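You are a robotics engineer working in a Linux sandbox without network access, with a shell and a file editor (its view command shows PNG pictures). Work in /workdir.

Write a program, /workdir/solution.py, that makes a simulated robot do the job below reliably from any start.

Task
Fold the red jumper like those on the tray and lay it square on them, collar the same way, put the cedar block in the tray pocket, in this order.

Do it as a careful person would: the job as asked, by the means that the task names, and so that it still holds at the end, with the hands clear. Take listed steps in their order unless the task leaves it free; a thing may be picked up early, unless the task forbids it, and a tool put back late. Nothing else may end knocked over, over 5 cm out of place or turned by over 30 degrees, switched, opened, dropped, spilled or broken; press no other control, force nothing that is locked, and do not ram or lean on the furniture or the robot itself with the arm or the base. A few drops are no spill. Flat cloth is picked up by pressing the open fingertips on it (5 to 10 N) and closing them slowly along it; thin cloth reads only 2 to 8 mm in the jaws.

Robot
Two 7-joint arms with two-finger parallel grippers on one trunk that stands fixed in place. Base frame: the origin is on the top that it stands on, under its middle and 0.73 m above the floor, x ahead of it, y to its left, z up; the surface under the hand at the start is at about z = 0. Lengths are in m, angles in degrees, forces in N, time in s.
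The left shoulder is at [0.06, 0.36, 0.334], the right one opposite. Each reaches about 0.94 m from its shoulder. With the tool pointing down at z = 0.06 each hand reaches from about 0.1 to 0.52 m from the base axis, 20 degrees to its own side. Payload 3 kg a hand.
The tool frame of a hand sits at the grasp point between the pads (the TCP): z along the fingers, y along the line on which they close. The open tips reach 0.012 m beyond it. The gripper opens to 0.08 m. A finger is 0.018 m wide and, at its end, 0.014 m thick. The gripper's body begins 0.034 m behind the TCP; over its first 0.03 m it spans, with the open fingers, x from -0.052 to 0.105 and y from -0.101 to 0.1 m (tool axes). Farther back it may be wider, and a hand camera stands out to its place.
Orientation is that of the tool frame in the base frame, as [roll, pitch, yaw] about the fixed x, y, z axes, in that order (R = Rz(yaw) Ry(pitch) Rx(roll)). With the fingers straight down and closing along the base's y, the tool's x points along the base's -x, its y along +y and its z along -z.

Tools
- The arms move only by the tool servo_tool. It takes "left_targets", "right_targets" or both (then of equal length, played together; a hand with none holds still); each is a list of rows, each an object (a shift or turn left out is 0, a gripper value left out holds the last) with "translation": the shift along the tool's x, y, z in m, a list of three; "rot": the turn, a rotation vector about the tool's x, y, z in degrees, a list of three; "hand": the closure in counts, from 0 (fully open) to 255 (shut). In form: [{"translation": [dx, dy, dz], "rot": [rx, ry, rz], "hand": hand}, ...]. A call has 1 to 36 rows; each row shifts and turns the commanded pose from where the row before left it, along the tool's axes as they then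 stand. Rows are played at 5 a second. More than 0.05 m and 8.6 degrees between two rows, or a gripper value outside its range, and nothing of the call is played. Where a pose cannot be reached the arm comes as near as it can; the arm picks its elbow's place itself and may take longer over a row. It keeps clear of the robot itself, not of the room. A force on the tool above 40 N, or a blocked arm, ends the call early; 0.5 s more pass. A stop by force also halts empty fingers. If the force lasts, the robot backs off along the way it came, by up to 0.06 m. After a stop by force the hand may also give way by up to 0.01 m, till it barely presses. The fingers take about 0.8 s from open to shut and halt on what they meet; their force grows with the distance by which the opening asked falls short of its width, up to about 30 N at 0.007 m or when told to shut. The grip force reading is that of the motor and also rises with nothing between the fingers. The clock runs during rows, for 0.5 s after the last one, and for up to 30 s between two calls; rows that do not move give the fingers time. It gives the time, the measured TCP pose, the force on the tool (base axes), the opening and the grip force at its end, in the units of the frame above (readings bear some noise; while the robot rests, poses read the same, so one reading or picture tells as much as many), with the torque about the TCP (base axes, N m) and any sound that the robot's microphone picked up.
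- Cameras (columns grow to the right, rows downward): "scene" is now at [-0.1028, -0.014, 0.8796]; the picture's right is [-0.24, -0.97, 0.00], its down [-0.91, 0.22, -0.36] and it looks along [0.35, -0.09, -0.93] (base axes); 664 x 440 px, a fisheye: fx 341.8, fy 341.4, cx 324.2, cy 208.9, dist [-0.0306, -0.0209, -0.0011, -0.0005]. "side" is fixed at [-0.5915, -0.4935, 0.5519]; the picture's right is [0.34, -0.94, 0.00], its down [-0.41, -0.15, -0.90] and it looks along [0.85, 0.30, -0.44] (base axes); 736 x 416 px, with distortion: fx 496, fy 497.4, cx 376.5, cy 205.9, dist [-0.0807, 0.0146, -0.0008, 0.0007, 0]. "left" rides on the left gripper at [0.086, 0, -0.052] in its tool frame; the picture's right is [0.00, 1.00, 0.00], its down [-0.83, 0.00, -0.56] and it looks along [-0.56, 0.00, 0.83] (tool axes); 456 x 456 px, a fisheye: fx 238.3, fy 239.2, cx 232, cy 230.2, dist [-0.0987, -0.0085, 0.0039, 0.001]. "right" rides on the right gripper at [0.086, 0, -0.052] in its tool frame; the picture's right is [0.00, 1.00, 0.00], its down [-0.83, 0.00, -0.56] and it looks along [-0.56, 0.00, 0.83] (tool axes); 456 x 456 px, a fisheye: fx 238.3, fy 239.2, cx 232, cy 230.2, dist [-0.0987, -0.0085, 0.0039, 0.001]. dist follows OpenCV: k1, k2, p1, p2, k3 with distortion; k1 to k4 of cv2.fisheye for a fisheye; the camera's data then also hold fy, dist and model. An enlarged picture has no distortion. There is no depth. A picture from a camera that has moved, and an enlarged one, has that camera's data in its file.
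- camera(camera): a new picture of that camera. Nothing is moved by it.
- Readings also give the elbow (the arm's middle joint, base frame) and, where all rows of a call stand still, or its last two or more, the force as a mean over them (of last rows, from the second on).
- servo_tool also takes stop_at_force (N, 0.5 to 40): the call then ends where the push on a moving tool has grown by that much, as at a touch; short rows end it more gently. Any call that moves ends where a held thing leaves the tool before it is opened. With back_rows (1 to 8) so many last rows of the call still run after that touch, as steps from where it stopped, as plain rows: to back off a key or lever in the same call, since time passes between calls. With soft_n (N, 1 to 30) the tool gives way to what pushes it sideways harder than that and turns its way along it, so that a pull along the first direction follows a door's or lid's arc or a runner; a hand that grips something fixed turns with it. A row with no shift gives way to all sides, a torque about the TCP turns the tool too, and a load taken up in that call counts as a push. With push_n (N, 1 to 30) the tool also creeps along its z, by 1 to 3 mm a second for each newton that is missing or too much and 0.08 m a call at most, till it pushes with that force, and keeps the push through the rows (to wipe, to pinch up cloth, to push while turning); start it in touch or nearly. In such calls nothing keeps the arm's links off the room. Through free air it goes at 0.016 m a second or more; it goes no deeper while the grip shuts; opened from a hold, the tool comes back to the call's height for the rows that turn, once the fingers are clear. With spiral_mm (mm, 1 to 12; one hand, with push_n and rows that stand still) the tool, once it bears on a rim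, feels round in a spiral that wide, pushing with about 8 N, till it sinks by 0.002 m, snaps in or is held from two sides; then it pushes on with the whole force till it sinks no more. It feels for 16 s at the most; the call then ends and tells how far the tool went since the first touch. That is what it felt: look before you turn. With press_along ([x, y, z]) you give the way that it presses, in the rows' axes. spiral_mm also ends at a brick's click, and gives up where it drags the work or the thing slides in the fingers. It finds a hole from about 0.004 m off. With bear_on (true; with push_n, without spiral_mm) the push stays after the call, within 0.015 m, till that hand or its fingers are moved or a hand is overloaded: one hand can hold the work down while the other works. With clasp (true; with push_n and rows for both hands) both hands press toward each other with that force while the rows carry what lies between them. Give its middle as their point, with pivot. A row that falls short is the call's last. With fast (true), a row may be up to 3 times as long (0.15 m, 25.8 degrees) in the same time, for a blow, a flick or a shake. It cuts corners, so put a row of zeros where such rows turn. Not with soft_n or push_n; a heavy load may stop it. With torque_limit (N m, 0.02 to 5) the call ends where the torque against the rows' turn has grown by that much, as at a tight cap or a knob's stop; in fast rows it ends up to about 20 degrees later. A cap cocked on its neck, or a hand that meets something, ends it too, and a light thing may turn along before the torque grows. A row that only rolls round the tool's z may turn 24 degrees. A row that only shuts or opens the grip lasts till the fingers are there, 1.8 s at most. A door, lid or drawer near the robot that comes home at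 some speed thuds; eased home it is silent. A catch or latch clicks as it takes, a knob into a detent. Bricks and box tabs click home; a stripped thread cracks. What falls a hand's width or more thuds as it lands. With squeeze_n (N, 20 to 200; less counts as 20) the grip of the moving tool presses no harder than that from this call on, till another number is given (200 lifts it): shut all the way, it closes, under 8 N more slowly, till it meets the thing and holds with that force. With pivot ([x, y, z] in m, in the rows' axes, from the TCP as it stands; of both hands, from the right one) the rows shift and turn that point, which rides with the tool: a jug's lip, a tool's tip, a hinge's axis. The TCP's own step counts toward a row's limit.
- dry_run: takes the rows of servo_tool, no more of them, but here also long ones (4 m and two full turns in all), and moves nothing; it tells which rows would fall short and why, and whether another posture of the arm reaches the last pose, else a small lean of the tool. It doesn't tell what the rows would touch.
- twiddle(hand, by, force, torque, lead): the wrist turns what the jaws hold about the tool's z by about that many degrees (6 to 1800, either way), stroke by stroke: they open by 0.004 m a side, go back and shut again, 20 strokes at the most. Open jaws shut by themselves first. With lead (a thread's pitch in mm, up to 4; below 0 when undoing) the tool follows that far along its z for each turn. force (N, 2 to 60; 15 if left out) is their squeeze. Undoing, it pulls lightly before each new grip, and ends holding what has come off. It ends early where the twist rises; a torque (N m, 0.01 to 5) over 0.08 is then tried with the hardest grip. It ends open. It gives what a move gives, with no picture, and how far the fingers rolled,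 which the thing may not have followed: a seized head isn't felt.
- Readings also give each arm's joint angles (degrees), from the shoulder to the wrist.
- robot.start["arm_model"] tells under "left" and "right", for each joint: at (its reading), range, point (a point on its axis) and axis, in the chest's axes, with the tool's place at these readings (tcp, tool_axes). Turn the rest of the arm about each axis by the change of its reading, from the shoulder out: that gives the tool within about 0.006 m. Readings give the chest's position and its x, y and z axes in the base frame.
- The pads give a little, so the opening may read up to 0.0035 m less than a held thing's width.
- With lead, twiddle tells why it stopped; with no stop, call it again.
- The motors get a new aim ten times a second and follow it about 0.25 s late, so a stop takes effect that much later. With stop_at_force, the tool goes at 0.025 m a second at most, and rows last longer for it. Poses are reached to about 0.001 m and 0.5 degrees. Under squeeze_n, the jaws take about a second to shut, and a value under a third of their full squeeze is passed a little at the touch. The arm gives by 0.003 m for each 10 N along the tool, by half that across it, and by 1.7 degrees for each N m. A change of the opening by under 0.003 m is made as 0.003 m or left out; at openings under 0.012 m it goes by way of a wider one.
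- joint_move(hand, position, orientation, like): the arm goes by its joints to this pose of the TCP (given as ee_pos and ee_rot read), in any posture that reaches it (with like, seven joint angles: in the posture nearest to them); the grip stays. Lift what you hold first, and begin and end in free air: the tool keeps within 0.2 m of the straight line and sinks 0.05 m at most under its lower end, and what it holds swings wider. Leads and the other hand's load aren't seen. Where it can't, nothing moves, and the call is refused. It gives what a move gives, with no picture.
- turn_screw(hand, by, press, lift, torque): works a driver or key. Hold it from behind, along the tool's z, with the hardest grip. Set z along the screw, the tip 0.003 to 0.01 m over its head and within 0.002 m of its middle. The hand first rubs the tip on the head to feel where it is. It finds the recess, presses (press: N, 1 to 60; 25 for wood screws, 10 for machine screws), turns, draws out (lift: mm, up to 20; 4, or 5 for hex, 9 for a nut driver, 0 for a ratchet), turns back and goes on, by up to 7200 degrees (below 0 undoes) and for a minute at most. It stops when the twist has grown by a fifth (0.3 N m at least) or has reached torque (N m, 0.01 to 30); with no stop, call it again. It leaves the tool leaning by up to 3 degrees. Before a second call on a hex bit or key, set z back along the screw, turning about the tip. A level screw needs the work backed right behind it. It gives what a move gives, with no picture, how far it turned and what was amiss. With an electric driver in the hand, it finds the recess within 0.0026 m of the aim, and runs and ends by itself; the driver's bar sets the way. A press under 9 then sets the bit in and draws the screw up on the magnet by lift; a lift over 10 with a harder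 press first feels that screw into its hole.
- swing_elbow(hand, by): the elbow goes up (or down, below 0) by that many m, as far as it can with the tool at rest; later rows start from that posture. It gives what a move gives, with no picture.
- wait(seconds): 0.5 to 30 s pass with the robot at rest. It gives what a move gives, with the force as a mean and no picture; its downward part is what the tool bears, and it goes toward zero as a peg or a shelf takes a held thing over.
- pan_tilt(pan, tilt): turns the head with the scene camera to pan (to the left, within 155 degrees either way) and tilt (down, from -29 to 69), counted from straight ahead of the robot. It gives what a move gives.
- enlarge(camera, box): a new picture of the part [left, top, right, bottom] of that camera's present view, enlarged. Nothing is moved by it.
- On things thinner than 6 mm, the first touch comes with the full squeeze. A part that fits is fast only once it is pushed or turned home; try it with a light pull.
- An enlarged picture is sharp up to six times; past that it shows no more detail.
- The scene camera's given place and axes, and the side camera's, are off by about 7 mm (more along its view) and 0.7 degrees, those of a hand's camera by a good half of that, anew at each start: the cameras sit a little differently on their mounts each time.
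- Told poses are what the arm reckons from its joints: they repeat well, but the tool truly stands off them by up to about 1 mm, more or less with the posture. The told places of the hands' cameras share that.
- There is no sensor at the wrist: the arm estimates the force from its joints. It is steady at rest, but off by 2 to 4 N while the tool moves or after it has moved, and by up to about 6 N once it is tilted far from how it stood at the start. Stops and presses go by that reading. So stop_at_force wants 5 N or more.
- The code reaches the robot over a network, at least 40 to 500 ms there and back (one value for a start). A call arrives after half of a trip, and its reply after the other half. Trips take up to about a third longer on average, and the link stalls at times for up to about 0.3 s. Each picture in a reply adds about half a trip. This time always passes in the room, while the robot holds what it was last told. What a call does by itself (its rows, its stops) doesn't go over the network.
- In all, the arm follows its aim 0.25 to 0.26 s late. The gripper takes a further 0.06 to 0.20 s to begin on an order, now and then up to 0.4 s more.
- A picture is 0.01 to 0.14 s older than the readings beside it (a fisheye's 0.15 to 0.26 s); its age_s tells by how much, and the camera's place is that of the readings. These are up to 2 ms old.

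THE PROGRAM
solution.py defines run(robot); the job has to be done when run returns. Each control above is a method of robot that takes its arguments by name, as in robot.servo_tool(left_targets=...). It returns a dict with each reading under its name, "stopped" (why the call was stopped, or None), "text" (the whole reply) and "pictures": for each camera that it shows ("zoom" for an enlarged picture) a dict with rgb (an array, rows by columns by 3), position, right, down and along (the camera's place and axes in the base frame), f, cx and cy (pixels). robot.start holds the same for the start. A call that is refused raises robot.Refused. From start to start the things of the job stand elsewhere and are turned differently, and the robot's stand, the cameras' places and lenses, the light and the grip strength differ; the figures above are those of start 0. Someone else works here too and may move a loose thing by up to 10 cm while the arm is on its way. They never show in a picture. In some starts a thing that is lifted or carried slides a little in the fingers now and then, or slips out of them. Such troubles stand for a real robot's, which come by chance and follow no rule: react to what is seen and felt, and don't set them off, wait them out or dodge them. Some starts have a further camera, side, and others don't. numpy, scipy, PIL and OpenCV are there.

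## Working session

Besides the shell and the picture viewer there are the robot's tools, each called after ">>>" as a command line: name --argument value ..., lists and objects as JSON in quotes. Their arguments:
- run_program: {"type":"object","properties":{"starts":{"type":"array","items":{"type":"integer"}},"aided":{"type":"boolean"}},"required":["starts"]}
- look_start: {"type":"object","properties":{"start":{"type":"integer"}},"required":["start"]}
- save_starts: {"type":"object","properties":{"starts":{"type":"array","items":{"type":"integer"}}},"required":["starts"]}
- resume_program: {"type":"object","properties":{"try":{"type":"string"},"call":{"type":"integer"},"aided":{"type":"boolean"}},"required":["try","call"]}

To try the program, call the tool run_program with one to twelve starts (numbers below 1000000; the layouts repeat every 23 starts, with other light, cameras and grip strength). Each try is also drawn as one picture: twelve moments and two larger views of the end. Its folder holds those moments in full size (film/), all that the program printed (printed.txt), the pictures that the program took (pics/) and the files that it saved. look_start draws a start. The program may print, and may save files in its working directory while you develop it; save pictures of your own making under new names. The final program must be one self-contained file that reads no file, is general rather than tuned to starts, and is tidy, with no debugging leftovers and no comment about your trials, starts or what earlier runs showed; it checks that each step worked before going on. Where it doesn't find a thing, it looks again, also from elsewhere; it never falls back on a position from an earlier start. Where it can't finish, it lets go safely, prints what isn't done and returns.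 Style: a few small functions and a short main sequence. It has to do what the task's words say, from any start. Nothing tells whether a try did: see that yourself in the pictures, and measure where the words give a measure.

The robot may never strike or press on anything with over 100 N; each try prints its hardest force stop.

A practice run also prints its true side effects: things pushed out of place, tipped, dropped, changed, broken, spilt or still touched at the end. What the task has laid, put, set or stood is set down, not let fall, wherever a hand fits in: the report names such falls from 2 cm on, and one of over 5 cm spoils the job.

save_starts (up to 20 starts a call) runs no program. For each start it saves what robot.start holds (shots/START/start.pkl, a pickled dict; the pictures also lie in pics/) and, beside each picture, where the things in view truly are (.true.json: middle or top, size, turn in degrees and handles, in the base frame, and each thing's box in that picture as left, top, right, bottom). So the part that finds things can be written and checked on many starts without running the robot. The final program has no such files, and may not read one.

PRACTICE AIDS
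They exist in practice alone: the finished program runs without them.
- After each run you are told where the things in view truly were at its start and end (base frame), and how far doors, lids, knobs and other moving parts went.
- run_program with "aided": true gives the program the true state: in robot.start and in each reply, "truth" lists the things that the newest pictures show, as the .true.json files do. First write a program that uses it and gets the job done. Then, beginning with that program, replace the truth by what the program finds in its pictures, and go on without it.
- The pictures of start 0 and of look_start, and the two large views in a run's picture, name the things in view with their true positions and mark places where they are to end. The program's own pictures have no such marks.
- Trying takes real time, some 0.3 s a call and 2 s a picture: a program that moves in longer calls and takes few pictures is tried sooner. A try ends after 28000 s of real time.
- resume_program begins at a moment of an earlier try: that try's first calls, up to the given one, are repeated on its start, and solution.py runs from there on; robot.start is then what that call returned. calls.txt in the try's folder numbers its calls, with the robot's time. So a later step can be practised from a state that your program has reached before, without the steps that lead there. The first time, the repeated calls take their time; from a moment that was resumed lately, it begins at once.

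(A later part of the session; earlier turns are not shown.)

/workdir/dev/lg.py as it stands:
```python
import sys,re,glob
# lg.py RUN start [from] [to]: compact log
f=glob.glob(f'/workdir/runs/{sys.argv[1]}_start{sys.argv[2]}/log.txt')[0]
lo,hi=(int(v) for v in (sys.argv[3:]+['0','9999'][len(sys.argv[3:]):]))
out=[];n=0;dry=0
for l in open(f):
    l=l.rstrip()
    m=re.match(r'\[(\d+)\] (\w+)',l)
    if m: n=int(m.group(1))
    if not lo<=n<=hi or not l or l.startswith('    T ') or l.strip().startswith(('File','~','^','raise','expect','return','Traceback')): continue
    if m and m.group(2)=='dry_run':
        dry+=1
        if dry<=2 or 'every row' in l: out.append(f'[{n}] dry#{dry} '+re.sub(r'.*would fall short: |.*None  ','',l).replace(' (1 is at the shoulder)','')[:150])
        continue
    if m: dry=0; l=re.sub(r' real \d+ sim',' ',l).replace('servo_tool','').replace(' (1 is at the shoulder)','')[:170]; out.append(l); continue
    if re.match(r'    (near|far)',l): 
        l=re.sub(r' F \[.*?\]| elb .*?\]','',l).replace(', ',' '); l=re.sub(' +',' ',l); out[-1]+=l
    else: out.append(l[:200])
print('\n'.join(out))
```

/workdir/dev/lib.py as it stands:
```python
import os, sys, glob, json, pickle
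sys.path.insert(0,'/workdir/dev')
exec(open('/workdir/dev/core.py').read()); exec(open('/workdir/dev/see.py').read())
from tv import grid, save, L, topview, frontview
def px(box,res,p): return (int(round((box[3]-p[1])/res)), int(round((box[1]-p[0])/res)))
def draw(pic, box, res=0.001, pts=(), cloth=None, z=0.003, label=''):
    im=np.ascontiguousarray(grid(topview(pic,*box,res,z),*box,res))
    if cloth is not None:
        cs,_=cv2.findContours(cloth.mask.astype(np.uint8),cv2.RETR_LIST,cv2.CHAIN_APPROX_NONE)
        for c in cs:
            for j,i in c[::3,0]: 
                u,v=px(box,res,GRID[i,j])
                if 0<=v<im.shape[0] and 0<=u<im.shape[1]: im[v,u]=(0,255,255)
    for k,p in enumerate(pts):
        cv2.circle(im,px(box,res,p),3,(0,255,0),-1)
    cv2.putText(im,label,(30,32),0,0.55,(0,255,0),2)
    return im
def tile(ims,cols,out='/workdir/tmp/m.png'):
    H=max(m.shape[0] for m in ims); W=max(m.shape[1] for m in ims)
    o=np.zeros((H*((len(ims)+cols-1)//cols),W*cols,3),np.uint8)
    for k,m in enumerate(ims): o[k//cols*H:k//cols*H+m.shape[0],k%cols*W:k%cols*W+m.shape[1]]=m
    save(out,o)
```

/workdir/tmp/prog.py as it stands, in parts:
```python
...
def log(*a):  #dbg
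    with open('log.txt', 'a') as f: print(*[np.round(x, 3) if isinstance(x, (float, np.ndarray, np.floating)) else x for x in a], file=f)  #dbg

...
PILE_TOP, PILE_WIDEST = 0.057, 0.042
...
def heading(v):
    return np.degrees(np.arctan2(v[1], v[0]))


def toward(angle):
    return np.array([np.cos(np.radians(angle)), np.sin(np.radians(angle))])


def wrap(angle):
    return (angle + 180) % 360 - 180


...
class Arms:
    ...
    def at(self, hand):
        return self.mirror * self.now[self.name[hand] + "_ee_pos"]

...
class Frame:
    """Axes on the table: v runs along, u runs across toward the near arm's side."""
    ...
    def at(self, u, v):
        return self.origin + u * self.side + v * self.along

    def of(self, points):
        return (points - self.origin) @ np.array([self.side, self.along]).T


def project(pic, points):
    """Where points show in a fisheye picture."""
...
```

View /workdir/tmp/m.png

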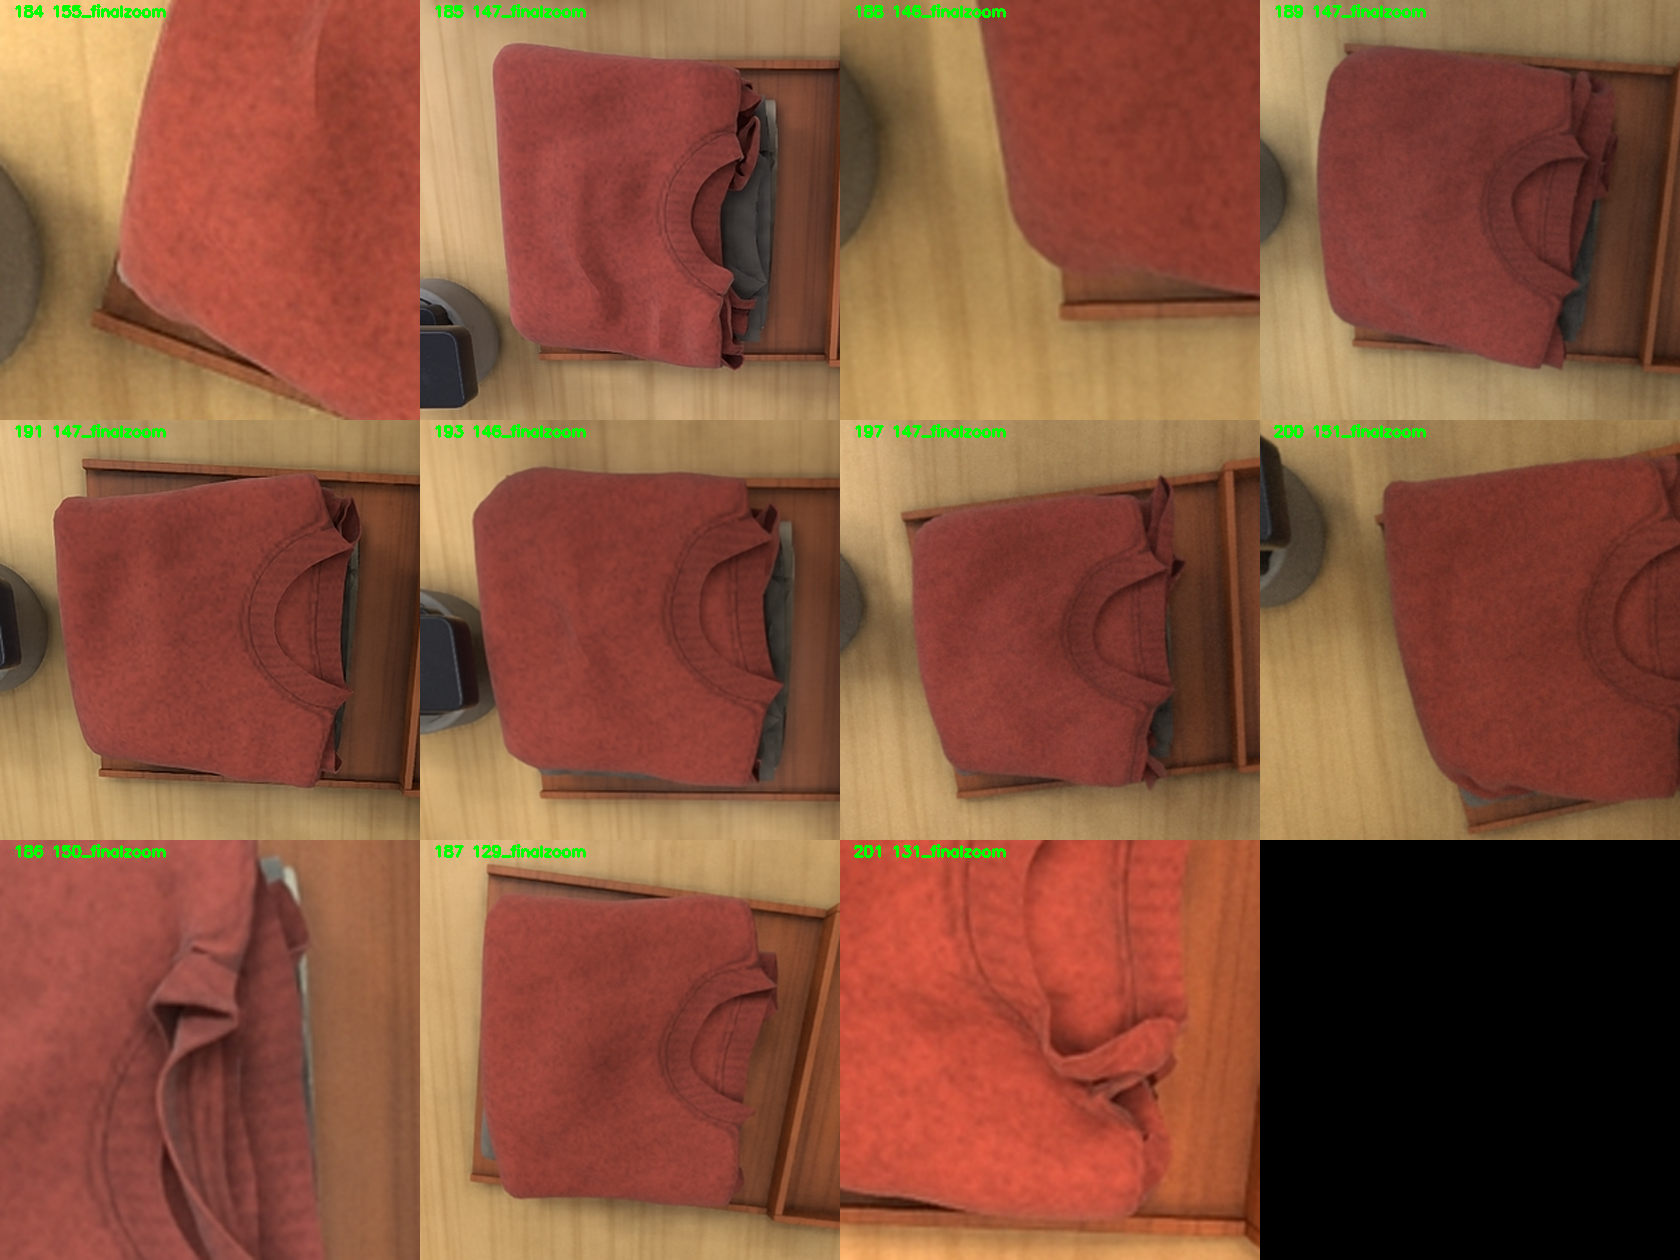

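```bash
cd /workdir; python3 dev/lg.py 034 188 68 76 | cut -c1-260; echo; python3 dev/lg.py 034 191 72 76 | cut -c1-260; echo; python3 dev/lg.py 034 192 62 76 | cut -c1-260; echo;  python3 dev/lg.py 034 193 51 55 | cut -c1-260; echo;  python3 dev/lg.py 034 184 51 55 | cut -c1-260; cat dev/t9.py
```

```text
[68] joint_move  136.3 far [0.297 0.269 0.109] [93. -1. 12.] w 0.0354 q [80 35 -11 107 23 29 -41]
[69]   137.8 near [0.426 0.751 0.2 ] [92. 0. 0.] w 0.0351 q [-25 9 -22 129 5 42 42]
[70] joint_move  140.2 near [0.285 0.487 0.108] [ 93. -5. -30.] w 0.0351 q [-73 -8 36 165 32 50 27]
[71]   141.7 near [0.284 0.488 0.019] [ 93. 1. -26.] w 0.0441 q [-73 16 34 166 36 21 20] far [0.297 0.269 0.019] [93. -1. 12.] w 0.0435 q [76 46 -6 104 25 21 -44]
[72]   143.5 near [0.285 0.487 0.017] [ 93. 1. -26.] w 0.0438 q [-73 17 35 166 36 20 19] far [0.298 0.27 0.016] [93. -1. 12.] w 0.0435 q [76 46 -7 103 25 21 -43]
[73]   145.8 stopped in row 3 (right hand): the force on the tool passed its limit at 40 N (the readings are from after the near [0.285 0.487 0.018] [ 93. 1. -26.] w 0.0128 q [-74 16 35 166 37 20 19] far [0.298 0.271 0.016] [93. -1. 12.] w 0.0113 q [76 46 -7 1
[74]   151.4 near [0.286 0.487 0.017] [ 93. 1. -26.] w 0.0023 q [-74 17 36 166 37 19 18] far [0.298 0.27 0.016] [93. -1. 12.] w 0.0038 q [76 46 -7 103 25 21 -43]
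[75]   156.3 near [0.545 0.503 0.142] [ 93. 38. -10.] w 0.0023 q [-77 24 64 136 110 1 -38] far [0.557 0.283 0.144] [93. 37. 10.] w 0.0038 q [82 58 -37 81 3 21 -28]

[72]   149.8 near [0.294 0.495 0.019] [ 92. 0. -22.] w 0.0444 q [-72 16 35 165 31 18 23] far [0.301 0.274 0.019] [92. -0. 12.] w 0.0437 q [62 46 6 103 2 20 -27]
[73]   151.7 near [0.294 0.495 0.017] [ 92. 0. -22.] w 0.0444 q [-72 17 35 165 32 17 23] far [0.301 0.276 0.016] [92. -0. 12.] w 0.0437 q [63 47 6 103 2 19 -27]
[74]   159.9 stopped in row 4 (right hand): the force on the tool passed its limit at 40 N (the readings are from after the near [0.294 0.495 0.017] [ 92. 0. -22.] w 0.0033 q [-72 17 34 165 32 17 23] far [0.302 0.275 0.016] [92. -0. 12.] w 0.0033 q [63 47 6 10
[75]   160.8 near [0.294 0.495 0.017] [ 92. 0. -22.] w 0.0033 q [-72 17 34 165 32 17 23] far [0.302 0.275 0.016] [92. -0. 12.] w 0.0033 q [63 47 6 102 2 20 -27]
[76]   165.4 near [0.55 0.507 0.145] [ 92. 33. -10.] w 0.0033 q [-82 26 69 143 66 -4 5] far [0.558 0.282 0.146] [92. 32. 10.] w 0.0022 q [66 52 -17 80 -20 25 -18]

[62]   122.5 near [0.22 0.571 0.025] [-120. -11. -14.] w 0.0356 q [-36 12 -14 166 10 21 -180]
[63]   123.6 near [0.22 0.571 0.115] [-120. -13. -17.] w 0.0356 q [-35 -10 -20 166 -5 44 -169]
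[64] joint_move  125.2 far [0.413 0.076 0.11 ] [89. 0. 12.] w 0.0347 q [65 22 -13 130 33 22 -66]
[65] joint_move  128.0 near [0.417 0.299 0.109] [-91. 0. 0.] w 0.0356 q [3 -2 7 163 0 19 -81]
[66]   129.2 near [0.418 0.299 0.019] [-91. 0. -0.] w 0.0436 q [9 19 1 160 1 2 -82] far [0.413 0.076 0.018] [89. 0. 12.] w 0.0437 q [58 34 -4 125 41 13 -74]
[67]   130.9 near [0.418 0.3 0.015] [-91. 0. -0.] w 0.0436 q [9 20 1 159 1 1 -82] far [0.414 0.078 0.016] [89. 0. 12.] w 0.0439 q [57 35 -3 125 41 14 -74]
[68]   138.2 near [0.417 0.299 0.015] [-91. 0. -0.] w 0.0039 q [10 20 0 159 1 1 -82] far [0.414 0.078 0.016] [89. 0. 12.] w 0.0 q [57 35 -3 125 41 14 -74]
MISSED ['far']
[69]   139.2 far [0.412 0.076 0.046] [89. 0. 12.] w 0.0438 q [60 30 -6 127 38 16 -70]
[70]   140.9 far [0.412 0.078 0.019] [89. 0. 12.] w 0.0438 q [57 34 -3 126 40 13 -73]
[71]   143.3 far [0.413 0.08 0.016] [89. 0. 12.] w 0.0438 q [57 35 -3 125 40 13 -73]
[72]   150.5 far [0.413 0.08 0.016] [89. 0. 12.] w 0.0017 q [57 35 -3 125 40 13 -72]
[73]   151.7 stopped in row 3 (right hand): the held thing left the tool; the commanded pose is now the measured one near [0.379 0.301 0.072] [-91. -53. -15.] w 0.0025 q [-7 3 17 164 15 20 -95] far [0.376 0.077 0.069] [ 89. -52. 5.] w 0.0009 q [58 25 -4 129 36
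SHORT 0.198
TROUBLE ways)
<run_path>.Trouble: stopped in row 3 (right hand): the held thing left the tool; the commanded pose is now the measured one
[74]   152.8 far [0.375 0.077 0.069] [89. -8. 11.] w 0.0309 q [58 25 -4 129 36 26 -67]
[75]   155.3 far [0.375 0. 0.2 ] [47. 0. 0.] w 0.0309 q [67 0 -18 140 0 40 2]
[76]   158.1 near [0.33 0.2 0.058] [-91. -10. -4.] w 0.0025 q [4 6 26 165 19 17 -80]

[51] joint_move  100.4 far [0.442 0.265 0.109] [104. 0. 0.] w 0.08 q [57 48 2 80 -2 53 -45]
[52]   101.6 far [0.442 0.264 0.019] [104. 0. 0.] w 0.05 q [57 57 2 77 -2 46 -45]
[53]   103.0 stopped in row 4 (left hand): the force on the tool passed its limit at 40 N (the readings are from after the far [0.442 0.264 0.012] [104. 0. 0.] w 0.05 q [57 58 2 76 -2 45 -45]
[54]   105.8 far [0.442 0.264 0.015] [104. 0. 0.] w 0.0046 q [57 58 2 76 -2 46 -45]
[55]   108.8 near [0.419 0.69 0.4 ] [92. 0. 0.] w 0.0044 q [-61 -13 17 123 4 70 46] far [0.42 0.069 0.399] [90. 0. 20.] w 0.0046 q [39 -8 7 122 18 53 -53]

[51] joint_move  77.1 near [0.214 0.786 0.109] [16. 0. 0.] w 0.0564 q [-45 10 -23 146 9 25 -61]
[52]   78.5 near [0.215 0.786 0.019] [16. 0. 0.] w 0.0453 q [-52 26 -13 142 26 13 -73]
[53]   80.2 stopped in row 5 (right hand): the force on the tool passed its limit at 40 N (the readings are from after the near [0.214 0.785 0.012] [16. 0. 0.] w 0.0453 q [-53 27 -12 142 26 12 -74]
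[54]   87.2 near [0.214 0.786 0.016] [16. 0. 0.] w 0.0025 q [-53 27 -12 142 26 13 -73]
[55]   93.8 near [0.44 0.235 0.779] [92. 10. -3.] w 0.0025 q [-21 -11 29 60 8 119 105]
hang yaw 92.0 neck off -21.114 length 0.76 held 1
import os,glob,re,pickle,sys
os.chdir('/workdir/tmp'); exec(open('/workdir/tmp/prog.py').read())
ims=[]
for run in sys.argv[1].split(','):
 for d in sorted(glob.glob(f'/workdir/runs/{run}_*')):
  ps=sorted(glob.glob(d+'/*_final.pkl'))
  if not ps: continue
  L=[l for l in open(d+'/log.txt') if l.startswith('table')][-1]; n=[float(x) for x in re.findall(r'-?\d+\.?\d*',L)]
  f=Frame(n[2:4],n[4:6]); pic=pickle.load(open(ps[-1],'rb')); c=Cloth(pic,PILE_TOP+0.016)
  uv=f.of(c.points); e=np.array([span(x) for x in uv.T]); fill=len(uv)*CELL**2/np.ptp(e,axis=1).prod()
  u,v=np.moveaxis(f.of(GRID)-(e[0].mean(),e[1,1]),-1,0)
  lines=cv2.GaussianBlur(c.light,(0,0),3)-cv2.GaussianBlur(c.light,(0,0),0.7)
  inner=ndimage.binary_erosion(c.mask,iterations=5)
  chest=np.percentile(lines[inner&(v<-0.085)],98); neck=np.percentile(lines[inner&(np.abs(u)<0.03)&(v>-0.065)],95)
  sh=np.percentile(lines[inner&(np.abs(u)>0.05)&(v<-0.035)&(v>-0.085)],95)
  rim=np.abs(uv-e.mean(1))
  print(d[14:],'size',np.ptp(e,axis=1).round(3),'fill %.3f chest %.3f neck %.3f shoulders %.3f'%(fill,chest,neck,sh), 'top',pic['truth']['top_z'])
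  U,V=np.meshgrid(np.arange(-0.13,0.13,0.001),np.arange(-0.12,0.12,0.001))
  P=np.dstack([f.origin+U[...,None]*f.side+V[...,None]*f.along,np.full(U.shape,PILE_TOP+0.016)])
  px=project(pic,P).astype(np.float32); im=cv2.remap(pic['rgb'],px[...,0],px[...,1],cv2.INTER_CUBIC)[...,::-1].copy()
  ij=((P[...,:2]-GRID[0,0])/CELL).astype(np.float32); r=cv2.remap(lines,ij[...,1],ij[...,0],cv2.INTER_LINEAR)
  g=np.dstack([np.clip(200-r*1200,0,255).astype(np.uint8)]*3); cv2.putText(im,d[14:].replace('start',''),(3,12),0,0.45,(0,255,0),1); ims.append(np.vstack([im,g]))
while len(ims)%7: ims.append(ims[0]*0)
cv2.imwrite('m.png',np.vstack([np.hstack(ims[i:i+7]) for i in range(0,len(ims),7)]))
```

```bash
cd /workdir; for s in runs/033_start{140,146,150,153,157,164,167,178} runs/034_start{186,187,192,201}; do echo "== $s $(grep -m1 ^table $s/log.txt | cut -c1-24)"; grep -E "^(Tlay|hem|package|MISSED)" $s/log.txt | cut -c1-110; done; M=0.62 python3 dev/raw.py 034 Tlay,hem,two 400 3 186,187,192,201
```

```text
== runs/033_start140 table 0.467 rim 0.081 pi
Tlay [0.265 0.28 ] turn -1.049 lengths [0.206 0.206] hem 0.253 neck [0.002 0.143] 0.002 cuff 1
hem [0.235 0.275] turn -0.908 lengths [0.178 0.178] hem 0.25 neck [0.007 0.178] caps [ 0.168  0.13  -0.152  0.
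package 0.172 [-0.106  0.106] 0.212 ends [-0.105  0.107] [-0.105  0.105] v [0.    0.174] height 0.055
== runs/033_start146 table 0.423 rim -0.017 p
Tlay [0.229 0.194] turn -0.971 lengths [0.202 0.202] hem 0.258 neck [0.004 0.144] 0.002 cuff 1
hem [0.184 0.188] turn 1.884 lengths [0.188 0.182] hem 0.246 neck [0.    0.195] caps [ 0.161  0.148 -0.158  0.
package 0.182 [-0.109  0.101] 0.21 ends [-0.105  0.097] [-0.109  0.102] v [0.001 0.183] height 0.047
== runs/033_start150 table 0.467 rim 0.038 pi
Tlay [0.242 0.219] turn -5.711 lengths [0.163 0.183] hem 0.208 neck [0.031 0.167] 0.002 cuff 1
Tlay [0.276 0.232] turn -1.933 lengths [0.2   0.193] hem 0.258 neck [0.004 0.149] 0.002 cuff 1
hem [0.249 0.227] turn -0.958 lengths [0.176 0.182] hem 0.24 neck [0.008 0.182] caps [ 0.168  0.133 -0.152  0.
package 0.177 [-0.105  0.103] 0.208 ends [-0.104  0.1  ] [-0.103  0.104] v [-0.     0.176] height 0.055
== runs/033_start153 table 0.463 rim 0.075 pi
Tlay [0.268 0.273] turn -1.84 lengths [0.206 0.2  ] hem 0.25 neck [-0.004  0.146] 0.002 cuff 1
hem [0.236 0.269] turn -1.517 lengths [0.178 0.18 ] hem 0.264 neck [0.    0.183] caps [ 0.161  0.136 -0.159  0
package 0.175 [-0.098  0.099] 0.198 ends [-0.096  0.1  ] [-0.098  0.097] v [0.001 0.177] height 0.053
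== runs/033_start157 table 0.467 rim 0.075 pi
Tlay [0.273 0.275] turn -2.712 lengths [0.206 0.201] hem 0.255 neck [-0.005  0.144] 0.002 cuff 1
hem [0.242 0.266] turn 0.0 lengths [0.188 0.176] hem 0.264 neck [-0.003  0.18 ] caps [ 0.153  0.133 -0.162  0.
package 0.18 [-0.09   0.108] 0.198 ends [-0.096  0.11 ] [-0.086  0.104] v [-0.    0.18] height 0.052
== runs/033_start164 table 0.465 rim 0.066 pi
Tlay [0.25  0.271] turn -1.906 lengths [0.206 0.204] hem 0.249 neck [-0.001  0.145] 0.002 cuff 1
hem [0.213 0.267] turn -0.953 lengths [0.184 0.178] hem 0.26 neck [0.002 0.188] caps [ 0.161  0.14  -0.158  0.
Tlay [0.216 0.294] turn -1.94 lengths [0.192 0.19 ] hem 0.25 neck [0.005 0.135] 0.006 cuff 1
Tlay [0.249 0.265] turn -1.002 lengths [0.202 0.2  ] hem 0.252 neck [0.003 0.143] 0.006 cuff 1
== runs/033_start167 table 0.473 rim 0.076 pi
Tlay [0.27  0.279] turn -2.097 lengths [0.208 0.206] hem 0.258 neck [0.002 0.146] 0.002 cuff 1
hem [0.227 0.279] turn -1.051 lengths [0.186 0.186] hem 0.252 neck [-0.001  0.195] caps [ 0.161  0.148 -0.159 
package 0.182 [-0.092  0.101] 0.192 ends [-0.099  0.103] [-0.088  0.097] v [-0.002  0.182] height 0.052
== runs/033_start178 table 0.469 rim 0.075 pi
Tlay [0.253 0.264] turn -0.886 lengths [0.162 0.18 ] hem 0.194 neck [0.006 0.163] 0.002 cuff 1
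Tlay [0.278 0.27 ] turn -1.869 lengths [0.198 0.19 ] hem 0.26 neck [0.    0.149] 0.002 cuff 1
hem [0.251 0.264] turn -0.879 lengths [0.18  0.181] hem 0.238 neck [0.002 0.18 ] caps [ 0.163  0.133 -0.155  0
package 0.176 [-0.097  0.105] 0.202 ends [-0.094  0.1  ] [-0.094  0.103] v [-0.001  0.175] height 0.053
Tlay [0.232 0.279] turn -2.812 lengths [0.218 0.216] hem 0.255 neck [0.003 0.141] 0.002 cuff 1
== runs/034_start186 table 0.465 rim 0.086 pi
Tlay [0.251 0.275] turn -1.567 lengths [0.16  0.181] hem 0.185 neck [0.006 0.161] 0.002 cuff 1
Tlay [0.269 0.282] turn -2.616 lengths [0.206 0.201] hem 0.254 neck [-0.003  0.148] 0.002 cuff 1
hem [0.241 0.285] turn -2.675 lengths [0.183 0.181] hem 0.256 neck [-0.004  0.182] caps [ 0.156  0.133 -0.164 
package 0.178 [-0.095  0.102] 0.197 ends [-0.098  0.102] [-0.089  0.103] v [-0.001  0.178] height 0.051
== runs/034_start187 table 0.471 rim 0.078 pi
Tlay [0.245 0.29 ] turn -2.62 lengths [0.215 0.213] hem 0.259 neck [-0.009  0.142] 0.002 cuff 1
hem [0.209 0.286] turn -0.95 lengths [0.186 0.176] hem 0.256 neck [-0.008  0.183] caps [ 0.151  0.139 -0.168  
package 0.18 [-0.095  0.103] 0.198 ends [-0.09   0.104] [-0.096  0.1  ] v [-0.001  0.182] height 0.053
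== runs/034_start192 table 0.419 rim -0.02 pi
Tlay [0.225 0.191] turn -0.971 lengths [0.202 0.202] hem 0.256 neck [0.008 0.147] 0.002 cuff 1
MISSED ['far']
== runs/034_start201 table 0.473 rim 0.067 pi
Tlay [0.279 0.262] turn -0.97 lengths [0.194 0.192] hem 0.262 neck [0.006 0.15 ] 0.002 cuff 1
hem [0.254 0.263] turn -0.0 lengths [0.176 0.182] hem 0.25 neck [0.002 0.18 ] caps [ 0.162  0.132 -0.157  0.12
package 0.173 [-0.099  0.111] 0.21 ends [-0.101  0.109] [-0.097  0.109] v [-0.002  0.174] height 0.053
11
```

View /workdir/tmp/m.png

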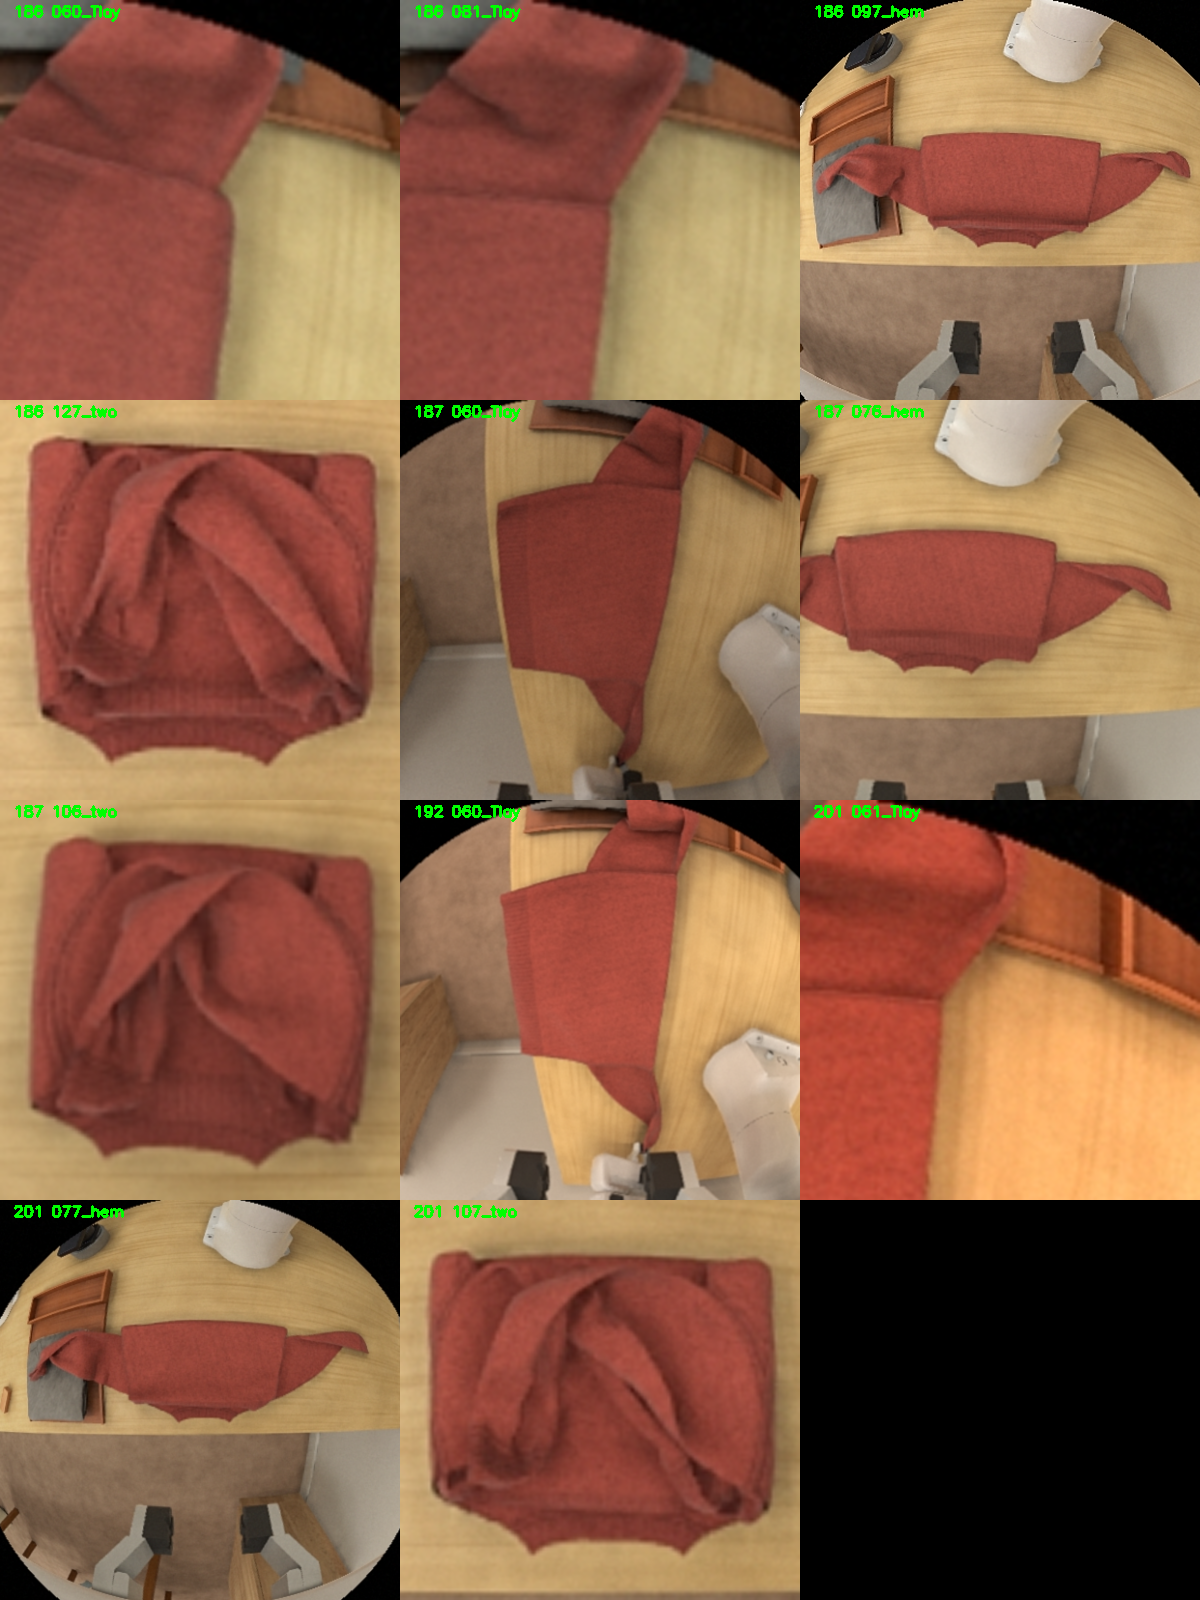

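```bash
cd /workdir; cat > dev/t11.py <<'EOF'
# t11.py RUNS: rectified final pictures with the true pile outline (green), +-15 mm (yellow), true corners (blue)
import os,glob,re,pickle,sys
os.chdir('/workdir/tmp'); exec(open('/workdir/tmp/prog.py').read())
ims=[]; S=0.0006
for run in sys.argv[1].split(','):
 for d in sorted(glob.glob(f'/workdir/runs/{run}_*')):
  ps=sorted(glob.glob(d+'/*_final.pkl'))
  if not ps: continue
  L=[l for l in open(d+'/log.txt') if l.startswith('table')][-1]; n=[float(x) for x in re.findall(r'-?\d+\.?\d*',L)]
  f=Frame(n[2:4],n[4:6]); pic=pickle.load(open(ps[-1],'rb')); g=None
  for p in sorted(glob.glob(d+'/*_tray*.pkl')):
      g=pickle.load(open(p,'rb'))['all'].get('folded grey jumper') or g
  U,V=np.meshgrid(np.arange(0.125,-0.125,-S),np.arange(0.125,-0.125,-S))
  P=np.dstack([f.origin+U[...,None]*f.side+V[...,None]*f.along,np.full(U.shape,PILE_TOP+0.016)])
  px=project(pic,P).astype(np.float32); im=cv2.remap(pic['rgb'],px[...,0],px[...,1],cv2.INTER_CUBIC)[...,::-1].copy()
  to=lambda xy: tuple(((0.125-f.of(xy))/S).round().astype(int).tolist())
  if g:
      a=toward(g['yaw']+90); G=Frame(g['centre'][:2],a*np.sign(a@f.along))
      for m,c in ((0,(0,255,0)),(0.015,(0,255,255))):
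          cv2.polylines(im,[np.array([to(G.at(u*(0.092+m),v*(0.0915+m))) for u,v in ((1,1),(1,-1),(-1,-1),(-1,1))])],True,c,1)
      t=pic['truth']
      for c in t['corners']: cv2.circle(im,to(c[:2]),3,(255,0,0),-1)
      print(d[14:],'pile est err',G.of(f.origin).round(3),round(wrap(heading(f.along)-heading(G.along)),1),'red centre',G.of(t['centre'][:2]).round(3),'size',np.round(t.get('size',0),3),'yaw',round(wrap(4*(t.get('yaw',0)-g['yaw']))/4,1),'neck',G.of(t['neck'][:2]).round(3),t['neck'][2].round(3),'top',t['top_z'],'corners',G.of(t['corners'][:,:2]).round(3).tolist())
  cv2.putText(im,d[14:].replace('start',''),(3,12),0,0.45,(0,255,0),1); ims.append(im)
while len(ims)%4: ims.append(ims[0]*0)
cv2.imwrite('m.png',np.vstack([np.hstack(ims[i:i+4]) for i in range(0,len(ims),4)]))
print({k:v for k,v in t.items()}); print(g)
EOF
python3 dev/t11.py 034
```

```text
034_start184 pile est err [-0.007 -0.002] 1.4 red centre [-0.006  0.006] size 0 yaw -20.0 neck [-0.013  0.099] 0.074 top 0.1 corners [[0.067, -0.077], [0.091, 0.085], [-0.089, 0.098], [-0.1, -0.067]]
034_start185 pile est err [-0.005 -0.001] 1.0 red centre [-0.01  -0.009] size 0 yaw 1.0 neck [-0.005  0.05 ] 0.07 top 0.101 corners [[0.075, -0.091], [0.094, 0.067], [-0.087, 0.077], [-0.113, -0.081]]
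034_start186 pile est err [-0.001  0.   ] -2.1 red centre [-0.007 -0.003] size 0 yaw -8.0 neck [-0.004  0.042] 0.089 top 0.099 corners [[-0.108, -0.084], [0.085, -0.082], [0.088, 0.074], [-0.092, 0.07]]
034_start187 pile est err [ 0.003 -0.004] -1.7 red centre [-0.     0.004] size 0 yaw 6.0 neck [-0.011  0.091] 0.062 top 0.092 corners [[0.095, -0.064], [0.091, 0.09], [-0.076, 0.098], [-0.087, -0.078]]
034_start188 pile est err [-0.001 -0.005] 1.5 red centre [-0.005 -0.007] size 0 yaw 3.0 neck [-0.008  0.08 ] 0.07 top 0.093 corners [[0.064, -0.091], [0.094, 0.071], [-0.085, 0.095], [-0.094, -0.078]]
034_start189 pile est err [-0.008 -0.007] 1.6 red centre [-0.006 -0.008] size 0 yaw -2.0 neck [-0.003  0.071] 0.065 top 0.092 corners [[0.07, -0.092], [0.1, 0.071], [-0.089, 0.091], [-0.103, -0.07]]
034_start191 pile est err [ 0.001 -0.001] 1.8 red centre [-0.001 -0.004] size 0 yaw -1.0 neck [-0.013  0.083] 0.065 top 0.095 corners [[-0.083, -0.08], [0.071, -0.082], [0.081, 0.085], [-0.089, 0.086]]
034_start193 pile est err [-0.013 -0.001] 1.0 red centre [-0.016 -0.009] size 0 yaw 1.0 neck [-0.026  0.075] 0.066 top 0.094 corners [[0.055, -0.088], [0.081, 0.072], [-0.087, 0.084], [-0.102, -0.083]]
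034_start197 pile est err [-0.004  0.004] 1.4 red centre [-0.005  0.003] size 0 yaw 8.0 neck [-0.005  0.085] 0.072 top 0.098 corners [[0.063, -0.085], [0.097, 0.075], [-0.096, 0.097], [-0.097, -0.061]]
034_start200 pile est err [-0.007 -0.001] 0.8 red centre [-0.012 -0.004] size 0 yaw 13.0 neck [-0.007  0.081] 0.062 top 0.097 corners [[-0.113, -0.07], [0.058, -0.079], [0.087, 0.063], [-0.091, 0.104]]
034_start201 pile est err [-0.005 -0.   ] -1.3 red centre [-0.013  0.011] size 0 yaw 1.0 neck [-0.001  0.093] 0.064 top 0.093 corners [[0.08, -0.049], [0.085, 0.086], [-0.105, 0.076], [-0.111, -0.061]]
{'name': 'red jumper', 'centre': array([ 0.326, -0.051,  0.069]), 'corners': array([[ 0.387,  0.041,  0.064],
       [ 0.252,  0.048,  0.075],
       [ 0.259, -0.142,  0.068],
       [ 0.396, -0.15 ,  0.055]]), 'top_z': 0.093, 'own_corners': array([[ 0.245,  0.011,  0.061],
       [ 0.246, -0.12 ,  0.063],
       [ 0.264,  0.015,  0.058],
       [ 0.278, -0.109,  0.065]]), 'lies_open': 0.23, 'neck': array([ 0.244, -0.037,  0.064])}
{'name': 'folded grey jumper', 'centre': array([ 0.337, -0.038,  0.044]), 'size': [0.184, 0.183, 0.026], 'yaw': np.float64(89.0), 'tilt': 0, 'foot_top_z': [0.032, 0.057]}
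```

View /workdir/tmp/m.png

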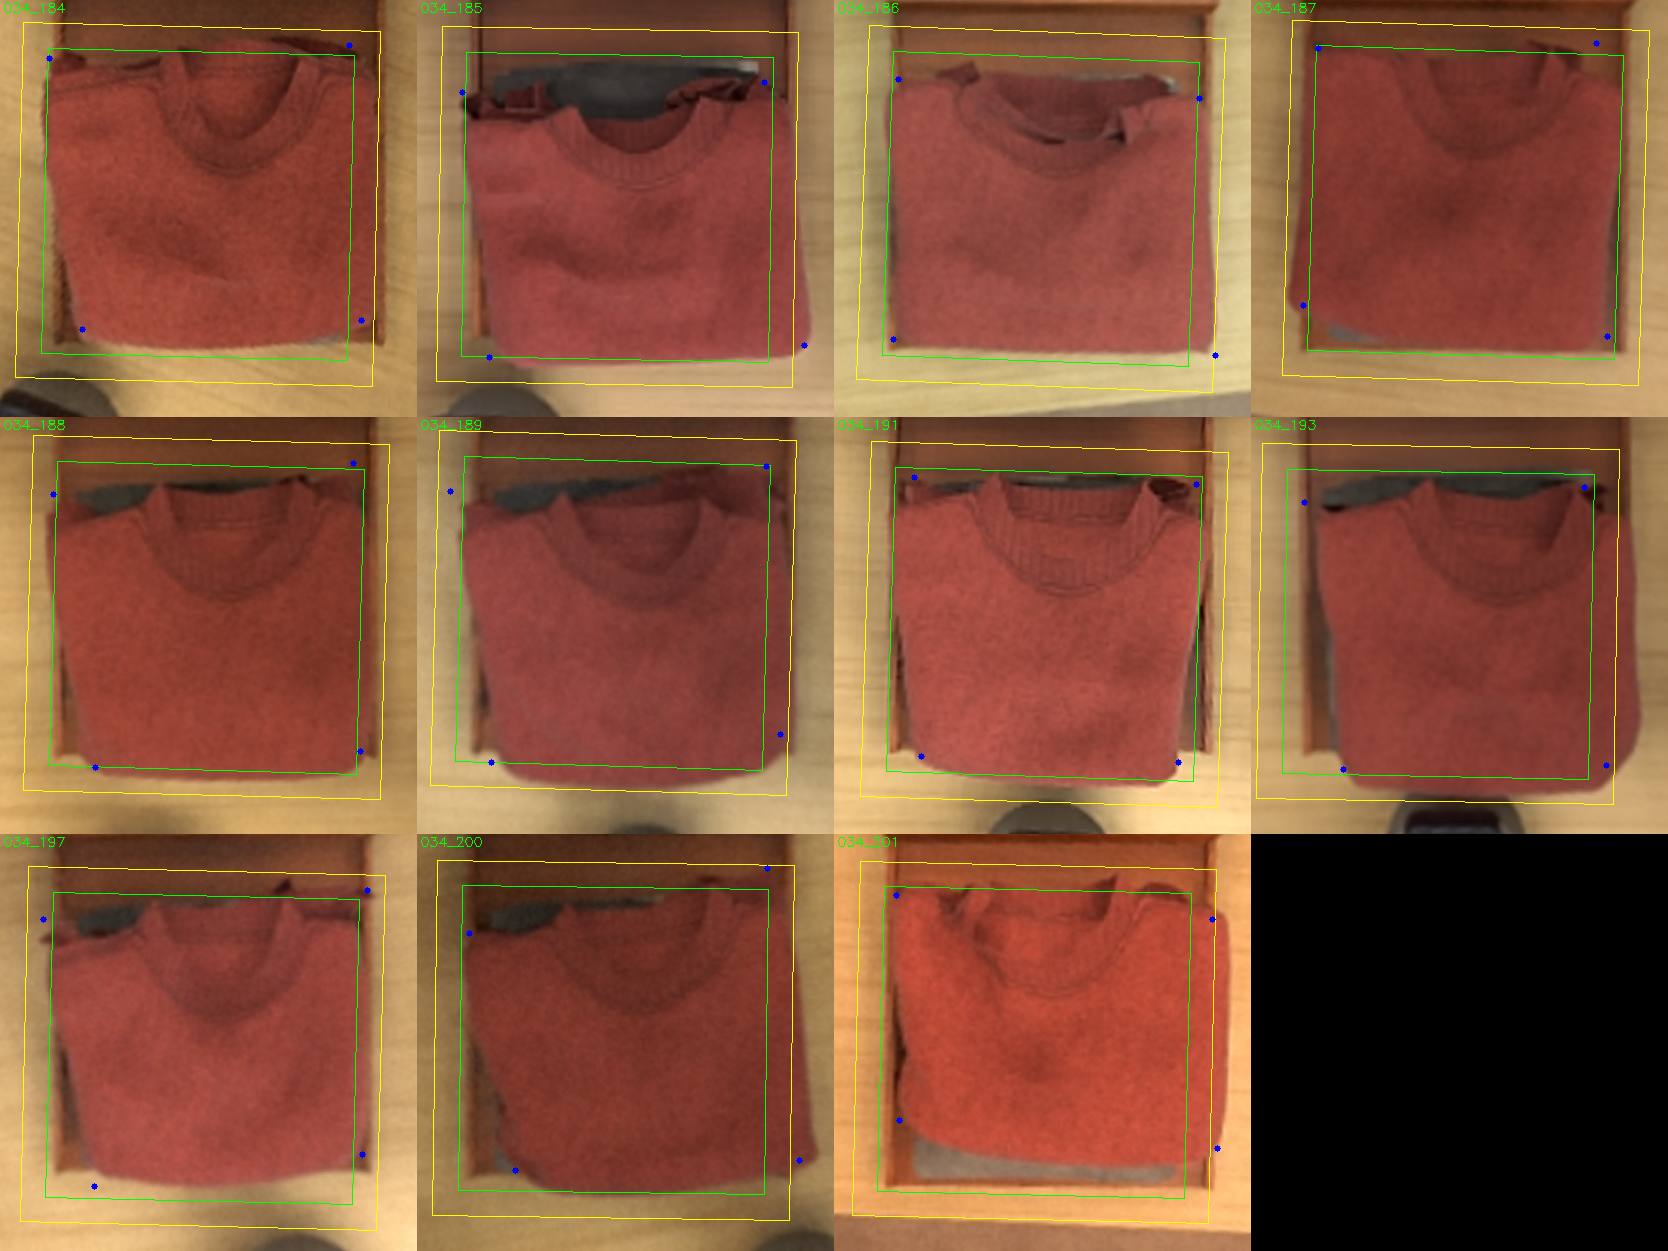

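```bash
cd /workdir; cat dev/raw.py; python3 dev/lg.py 034 200 126 146 | cut -c1-250; python3 dev/raw.py 034 two,carry,over,down 400 4 189,197,200,188
```

```text
exec(open('/workdir/dev/lib.py').read())
# raw.py RUN tag size cols [starts]  : raw pictures, cropped round the red cloth, each scaled to size px
run,tags=sys.argv[1],sys.argv[2].split(','); S=int(sys.argv[3]); cols=int(sys.argv[4])
only=[int(v) for v in sys.argv[5].split(',')] if len(sys.argv)>5 else None
ims=[]
def num(d): return int(d.split('start')[-1].split('_')[0])
for d in sorted(sum([glob.glob(f'/workdir/runs/{r}_*') for r in run.split(',')],[]),key=lambda d:(num(d)%23 in (2,3,6,8,12,15,17,19),num(d),d)):
    if only and num(d) not in only: continue
    for f in sorted(glob.glob(f'{d}/*.pkl')):
        if os.path.basename(f)[4:-4] not in tags: continue
        im=L(f)['rgb']
        a,b=chroma(im); m=largest((a>0.7)&(b<0.22)); ys,xs=np.nonzero(m)
        if len(ys) and not os.environ.get('FULL'):
            H=min(int(max(np.ptp(ys),np.ptp(xs),100)*float(os.environ.get('M',0.7))),min(im.shape[:2])//2)
            cy,cx=int(np.clip((ys.min()+ys.max())/2,H,im.shape[0]-H)),int(np.clip((xs.min()+xs.max())/2,H,im.shape[1]-H)); im=im[cy-H:cy+H,cx-H:cx+H]
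        sc=S/max(im.shape[:2])
        im=cv2.resize(im,None,fx=sc,fy=sc,interpolation=cv2.INTER_CUBIC if sc>1 else cv2.INTER_AREA)
        cv2.putText(im,f'{os.path.basename(d)[:3]*("," in run)} {num(d)} {os.path.basename(f)[:-4]}',(5,16),0,0.5,(0,255,0),2); ims.append(im)
tile(ims,cols); print(len(ims))
[127]   255.1 near [0.432 0.399 0.342] [0. 0. 0.] w 0.03 q [-34 -34 25 147 16 66 -19]
[128] joint_move  258.8 near [0.404 0.466 0.118] [-88. 3. -17.] w 0.03 q [-34 -3 14 159 36 31 -140]
[129] joint_move  262.5 far [ 0.24 -0.003 0.24 ] [92. 0. 0.] w 0.0302 q [62 -18 2 153 0 45 -29]
[130] joint_move  265.3 far [0.409 0.33 0.118] [92. 2. 17.] w 0.0302 q [58 48 6 84 4 33 -34]
[131]   266.6 near [0.405 0.466 0.029] [-88. 3. -17.] w 0.0551 q [-39 17 21 155 45 16 -151] far [0.409 0.33 0.029] [92. 2. 17.] w 0.0554 q [58 58 6 79 4 27 -34]
[132]   269.2 near [0.405 0.464 0.023] [-88. 3. -17.] w 0.0551 q [-39 19 21 155 46 14 -151] far [0.41 0.335 0.019] [92. 2. 17.] w 0.0551 q [58 60 6 77 3 27 -34]
[133]   271.4 near [0.405 0.463 0.022] [-88. 3. -17.] w 0.0365 q [-40 19 22 155 47 14 -153] far [0.412 0.336 0.02 ] [92. 2. 17.] w 0.0365 q [58 60 6 77 3 27 -34]
[134]   273.7 near [0.406 0.463 0.022] [-88. 3. -17.] w 0.0192 q [-39 19 22 155 47 14 -152] far [0.412 0.336 0.02 ] [92. 2. 17.] w 0.0189 q [58 60 6 77 3 26 -34]
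[135]   280.3 near [0.406 0.463 0.022] [-88. 3. -17.] w 0.0086 q [-39 19 22 155 46 14 -152] far [0.412 0.336 0.02 ] [92. 2. 17.] w 0.0103 q [58 60 6 77 3 26 -34]
tips [ 0.062  0.123 -0.058  0.122] aside 0.002 half 0.064
[136]   283.0 near [0.456 0.464 0.206] [-88. -9. -17.] w 0.0081 q [-28 -4 8 142 16 58 -118] far [0.461 0.336 0.201] [ 92. -11. 17.] w 0.0092 q [48 54 15 60 7 60 -39]
[138]   288.3 near [0.131 0.167 0.195] [-102. -59. -2.] w 0.0076 q [6 -20 34 164 40 90 -92] far [0.104 0.044 0.192] [ 78. -51. 32.] w 0.0089 q [45 -4 20 155 80 62 -76]
[140]   291.6 near [0.255 0.141 0.099] [-102. -29. -12.] w 0.0076 q [3 -2 36 162 42 45 -100] far [0.228 0.015 0.101] [ 78. -21. 22.] w 0.0086 q [43 7 19 152 68 29 -80]
[142]   293.2 near [0.254 0.14 0.099] [-102. -29. -12.] w 0.0443 q [3 -2 36 162 42 45 -100] far [0.228 0.015 0.101] [ 78. -21. 22.] w 0.0448 q [43 7 19 152 68 29 -80]
[143]   296.1 near [0.332 0.124 0.197] [-102. -14. -14.] w 0.0446 q [0 -20 36 158 41 51 -99] far [ 0.306 -0.002 0.196] [78. -6. 19.] w 0.0448 q [40 -9 14 154 41 29 -58]
[144]   298.1 near [0.36 0.283 0.26 ] [-70. -9. 2.] w 0.0446 q [-18 -38 33 159 20 66 -73] far [ 0.361 -0.118 0.261] [70. 0. 0.] w 0.0448 q [24 -23 15 153 8 50 -37]
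[145] swing_elbow  299.4  ['right hand out of reach, approached as far as the arm can: row 1'] near [0.36 0.282 0.259] [-70. -9. 2.] w 0.0446 q [0 -33 15 159 9 63 -63]
[146] joint_move  301.5 near [0.45 0.43 0.45] [0. 0. 0.] w 0.0446 q [-10 -29 0 130 0 79 -10]
16
```

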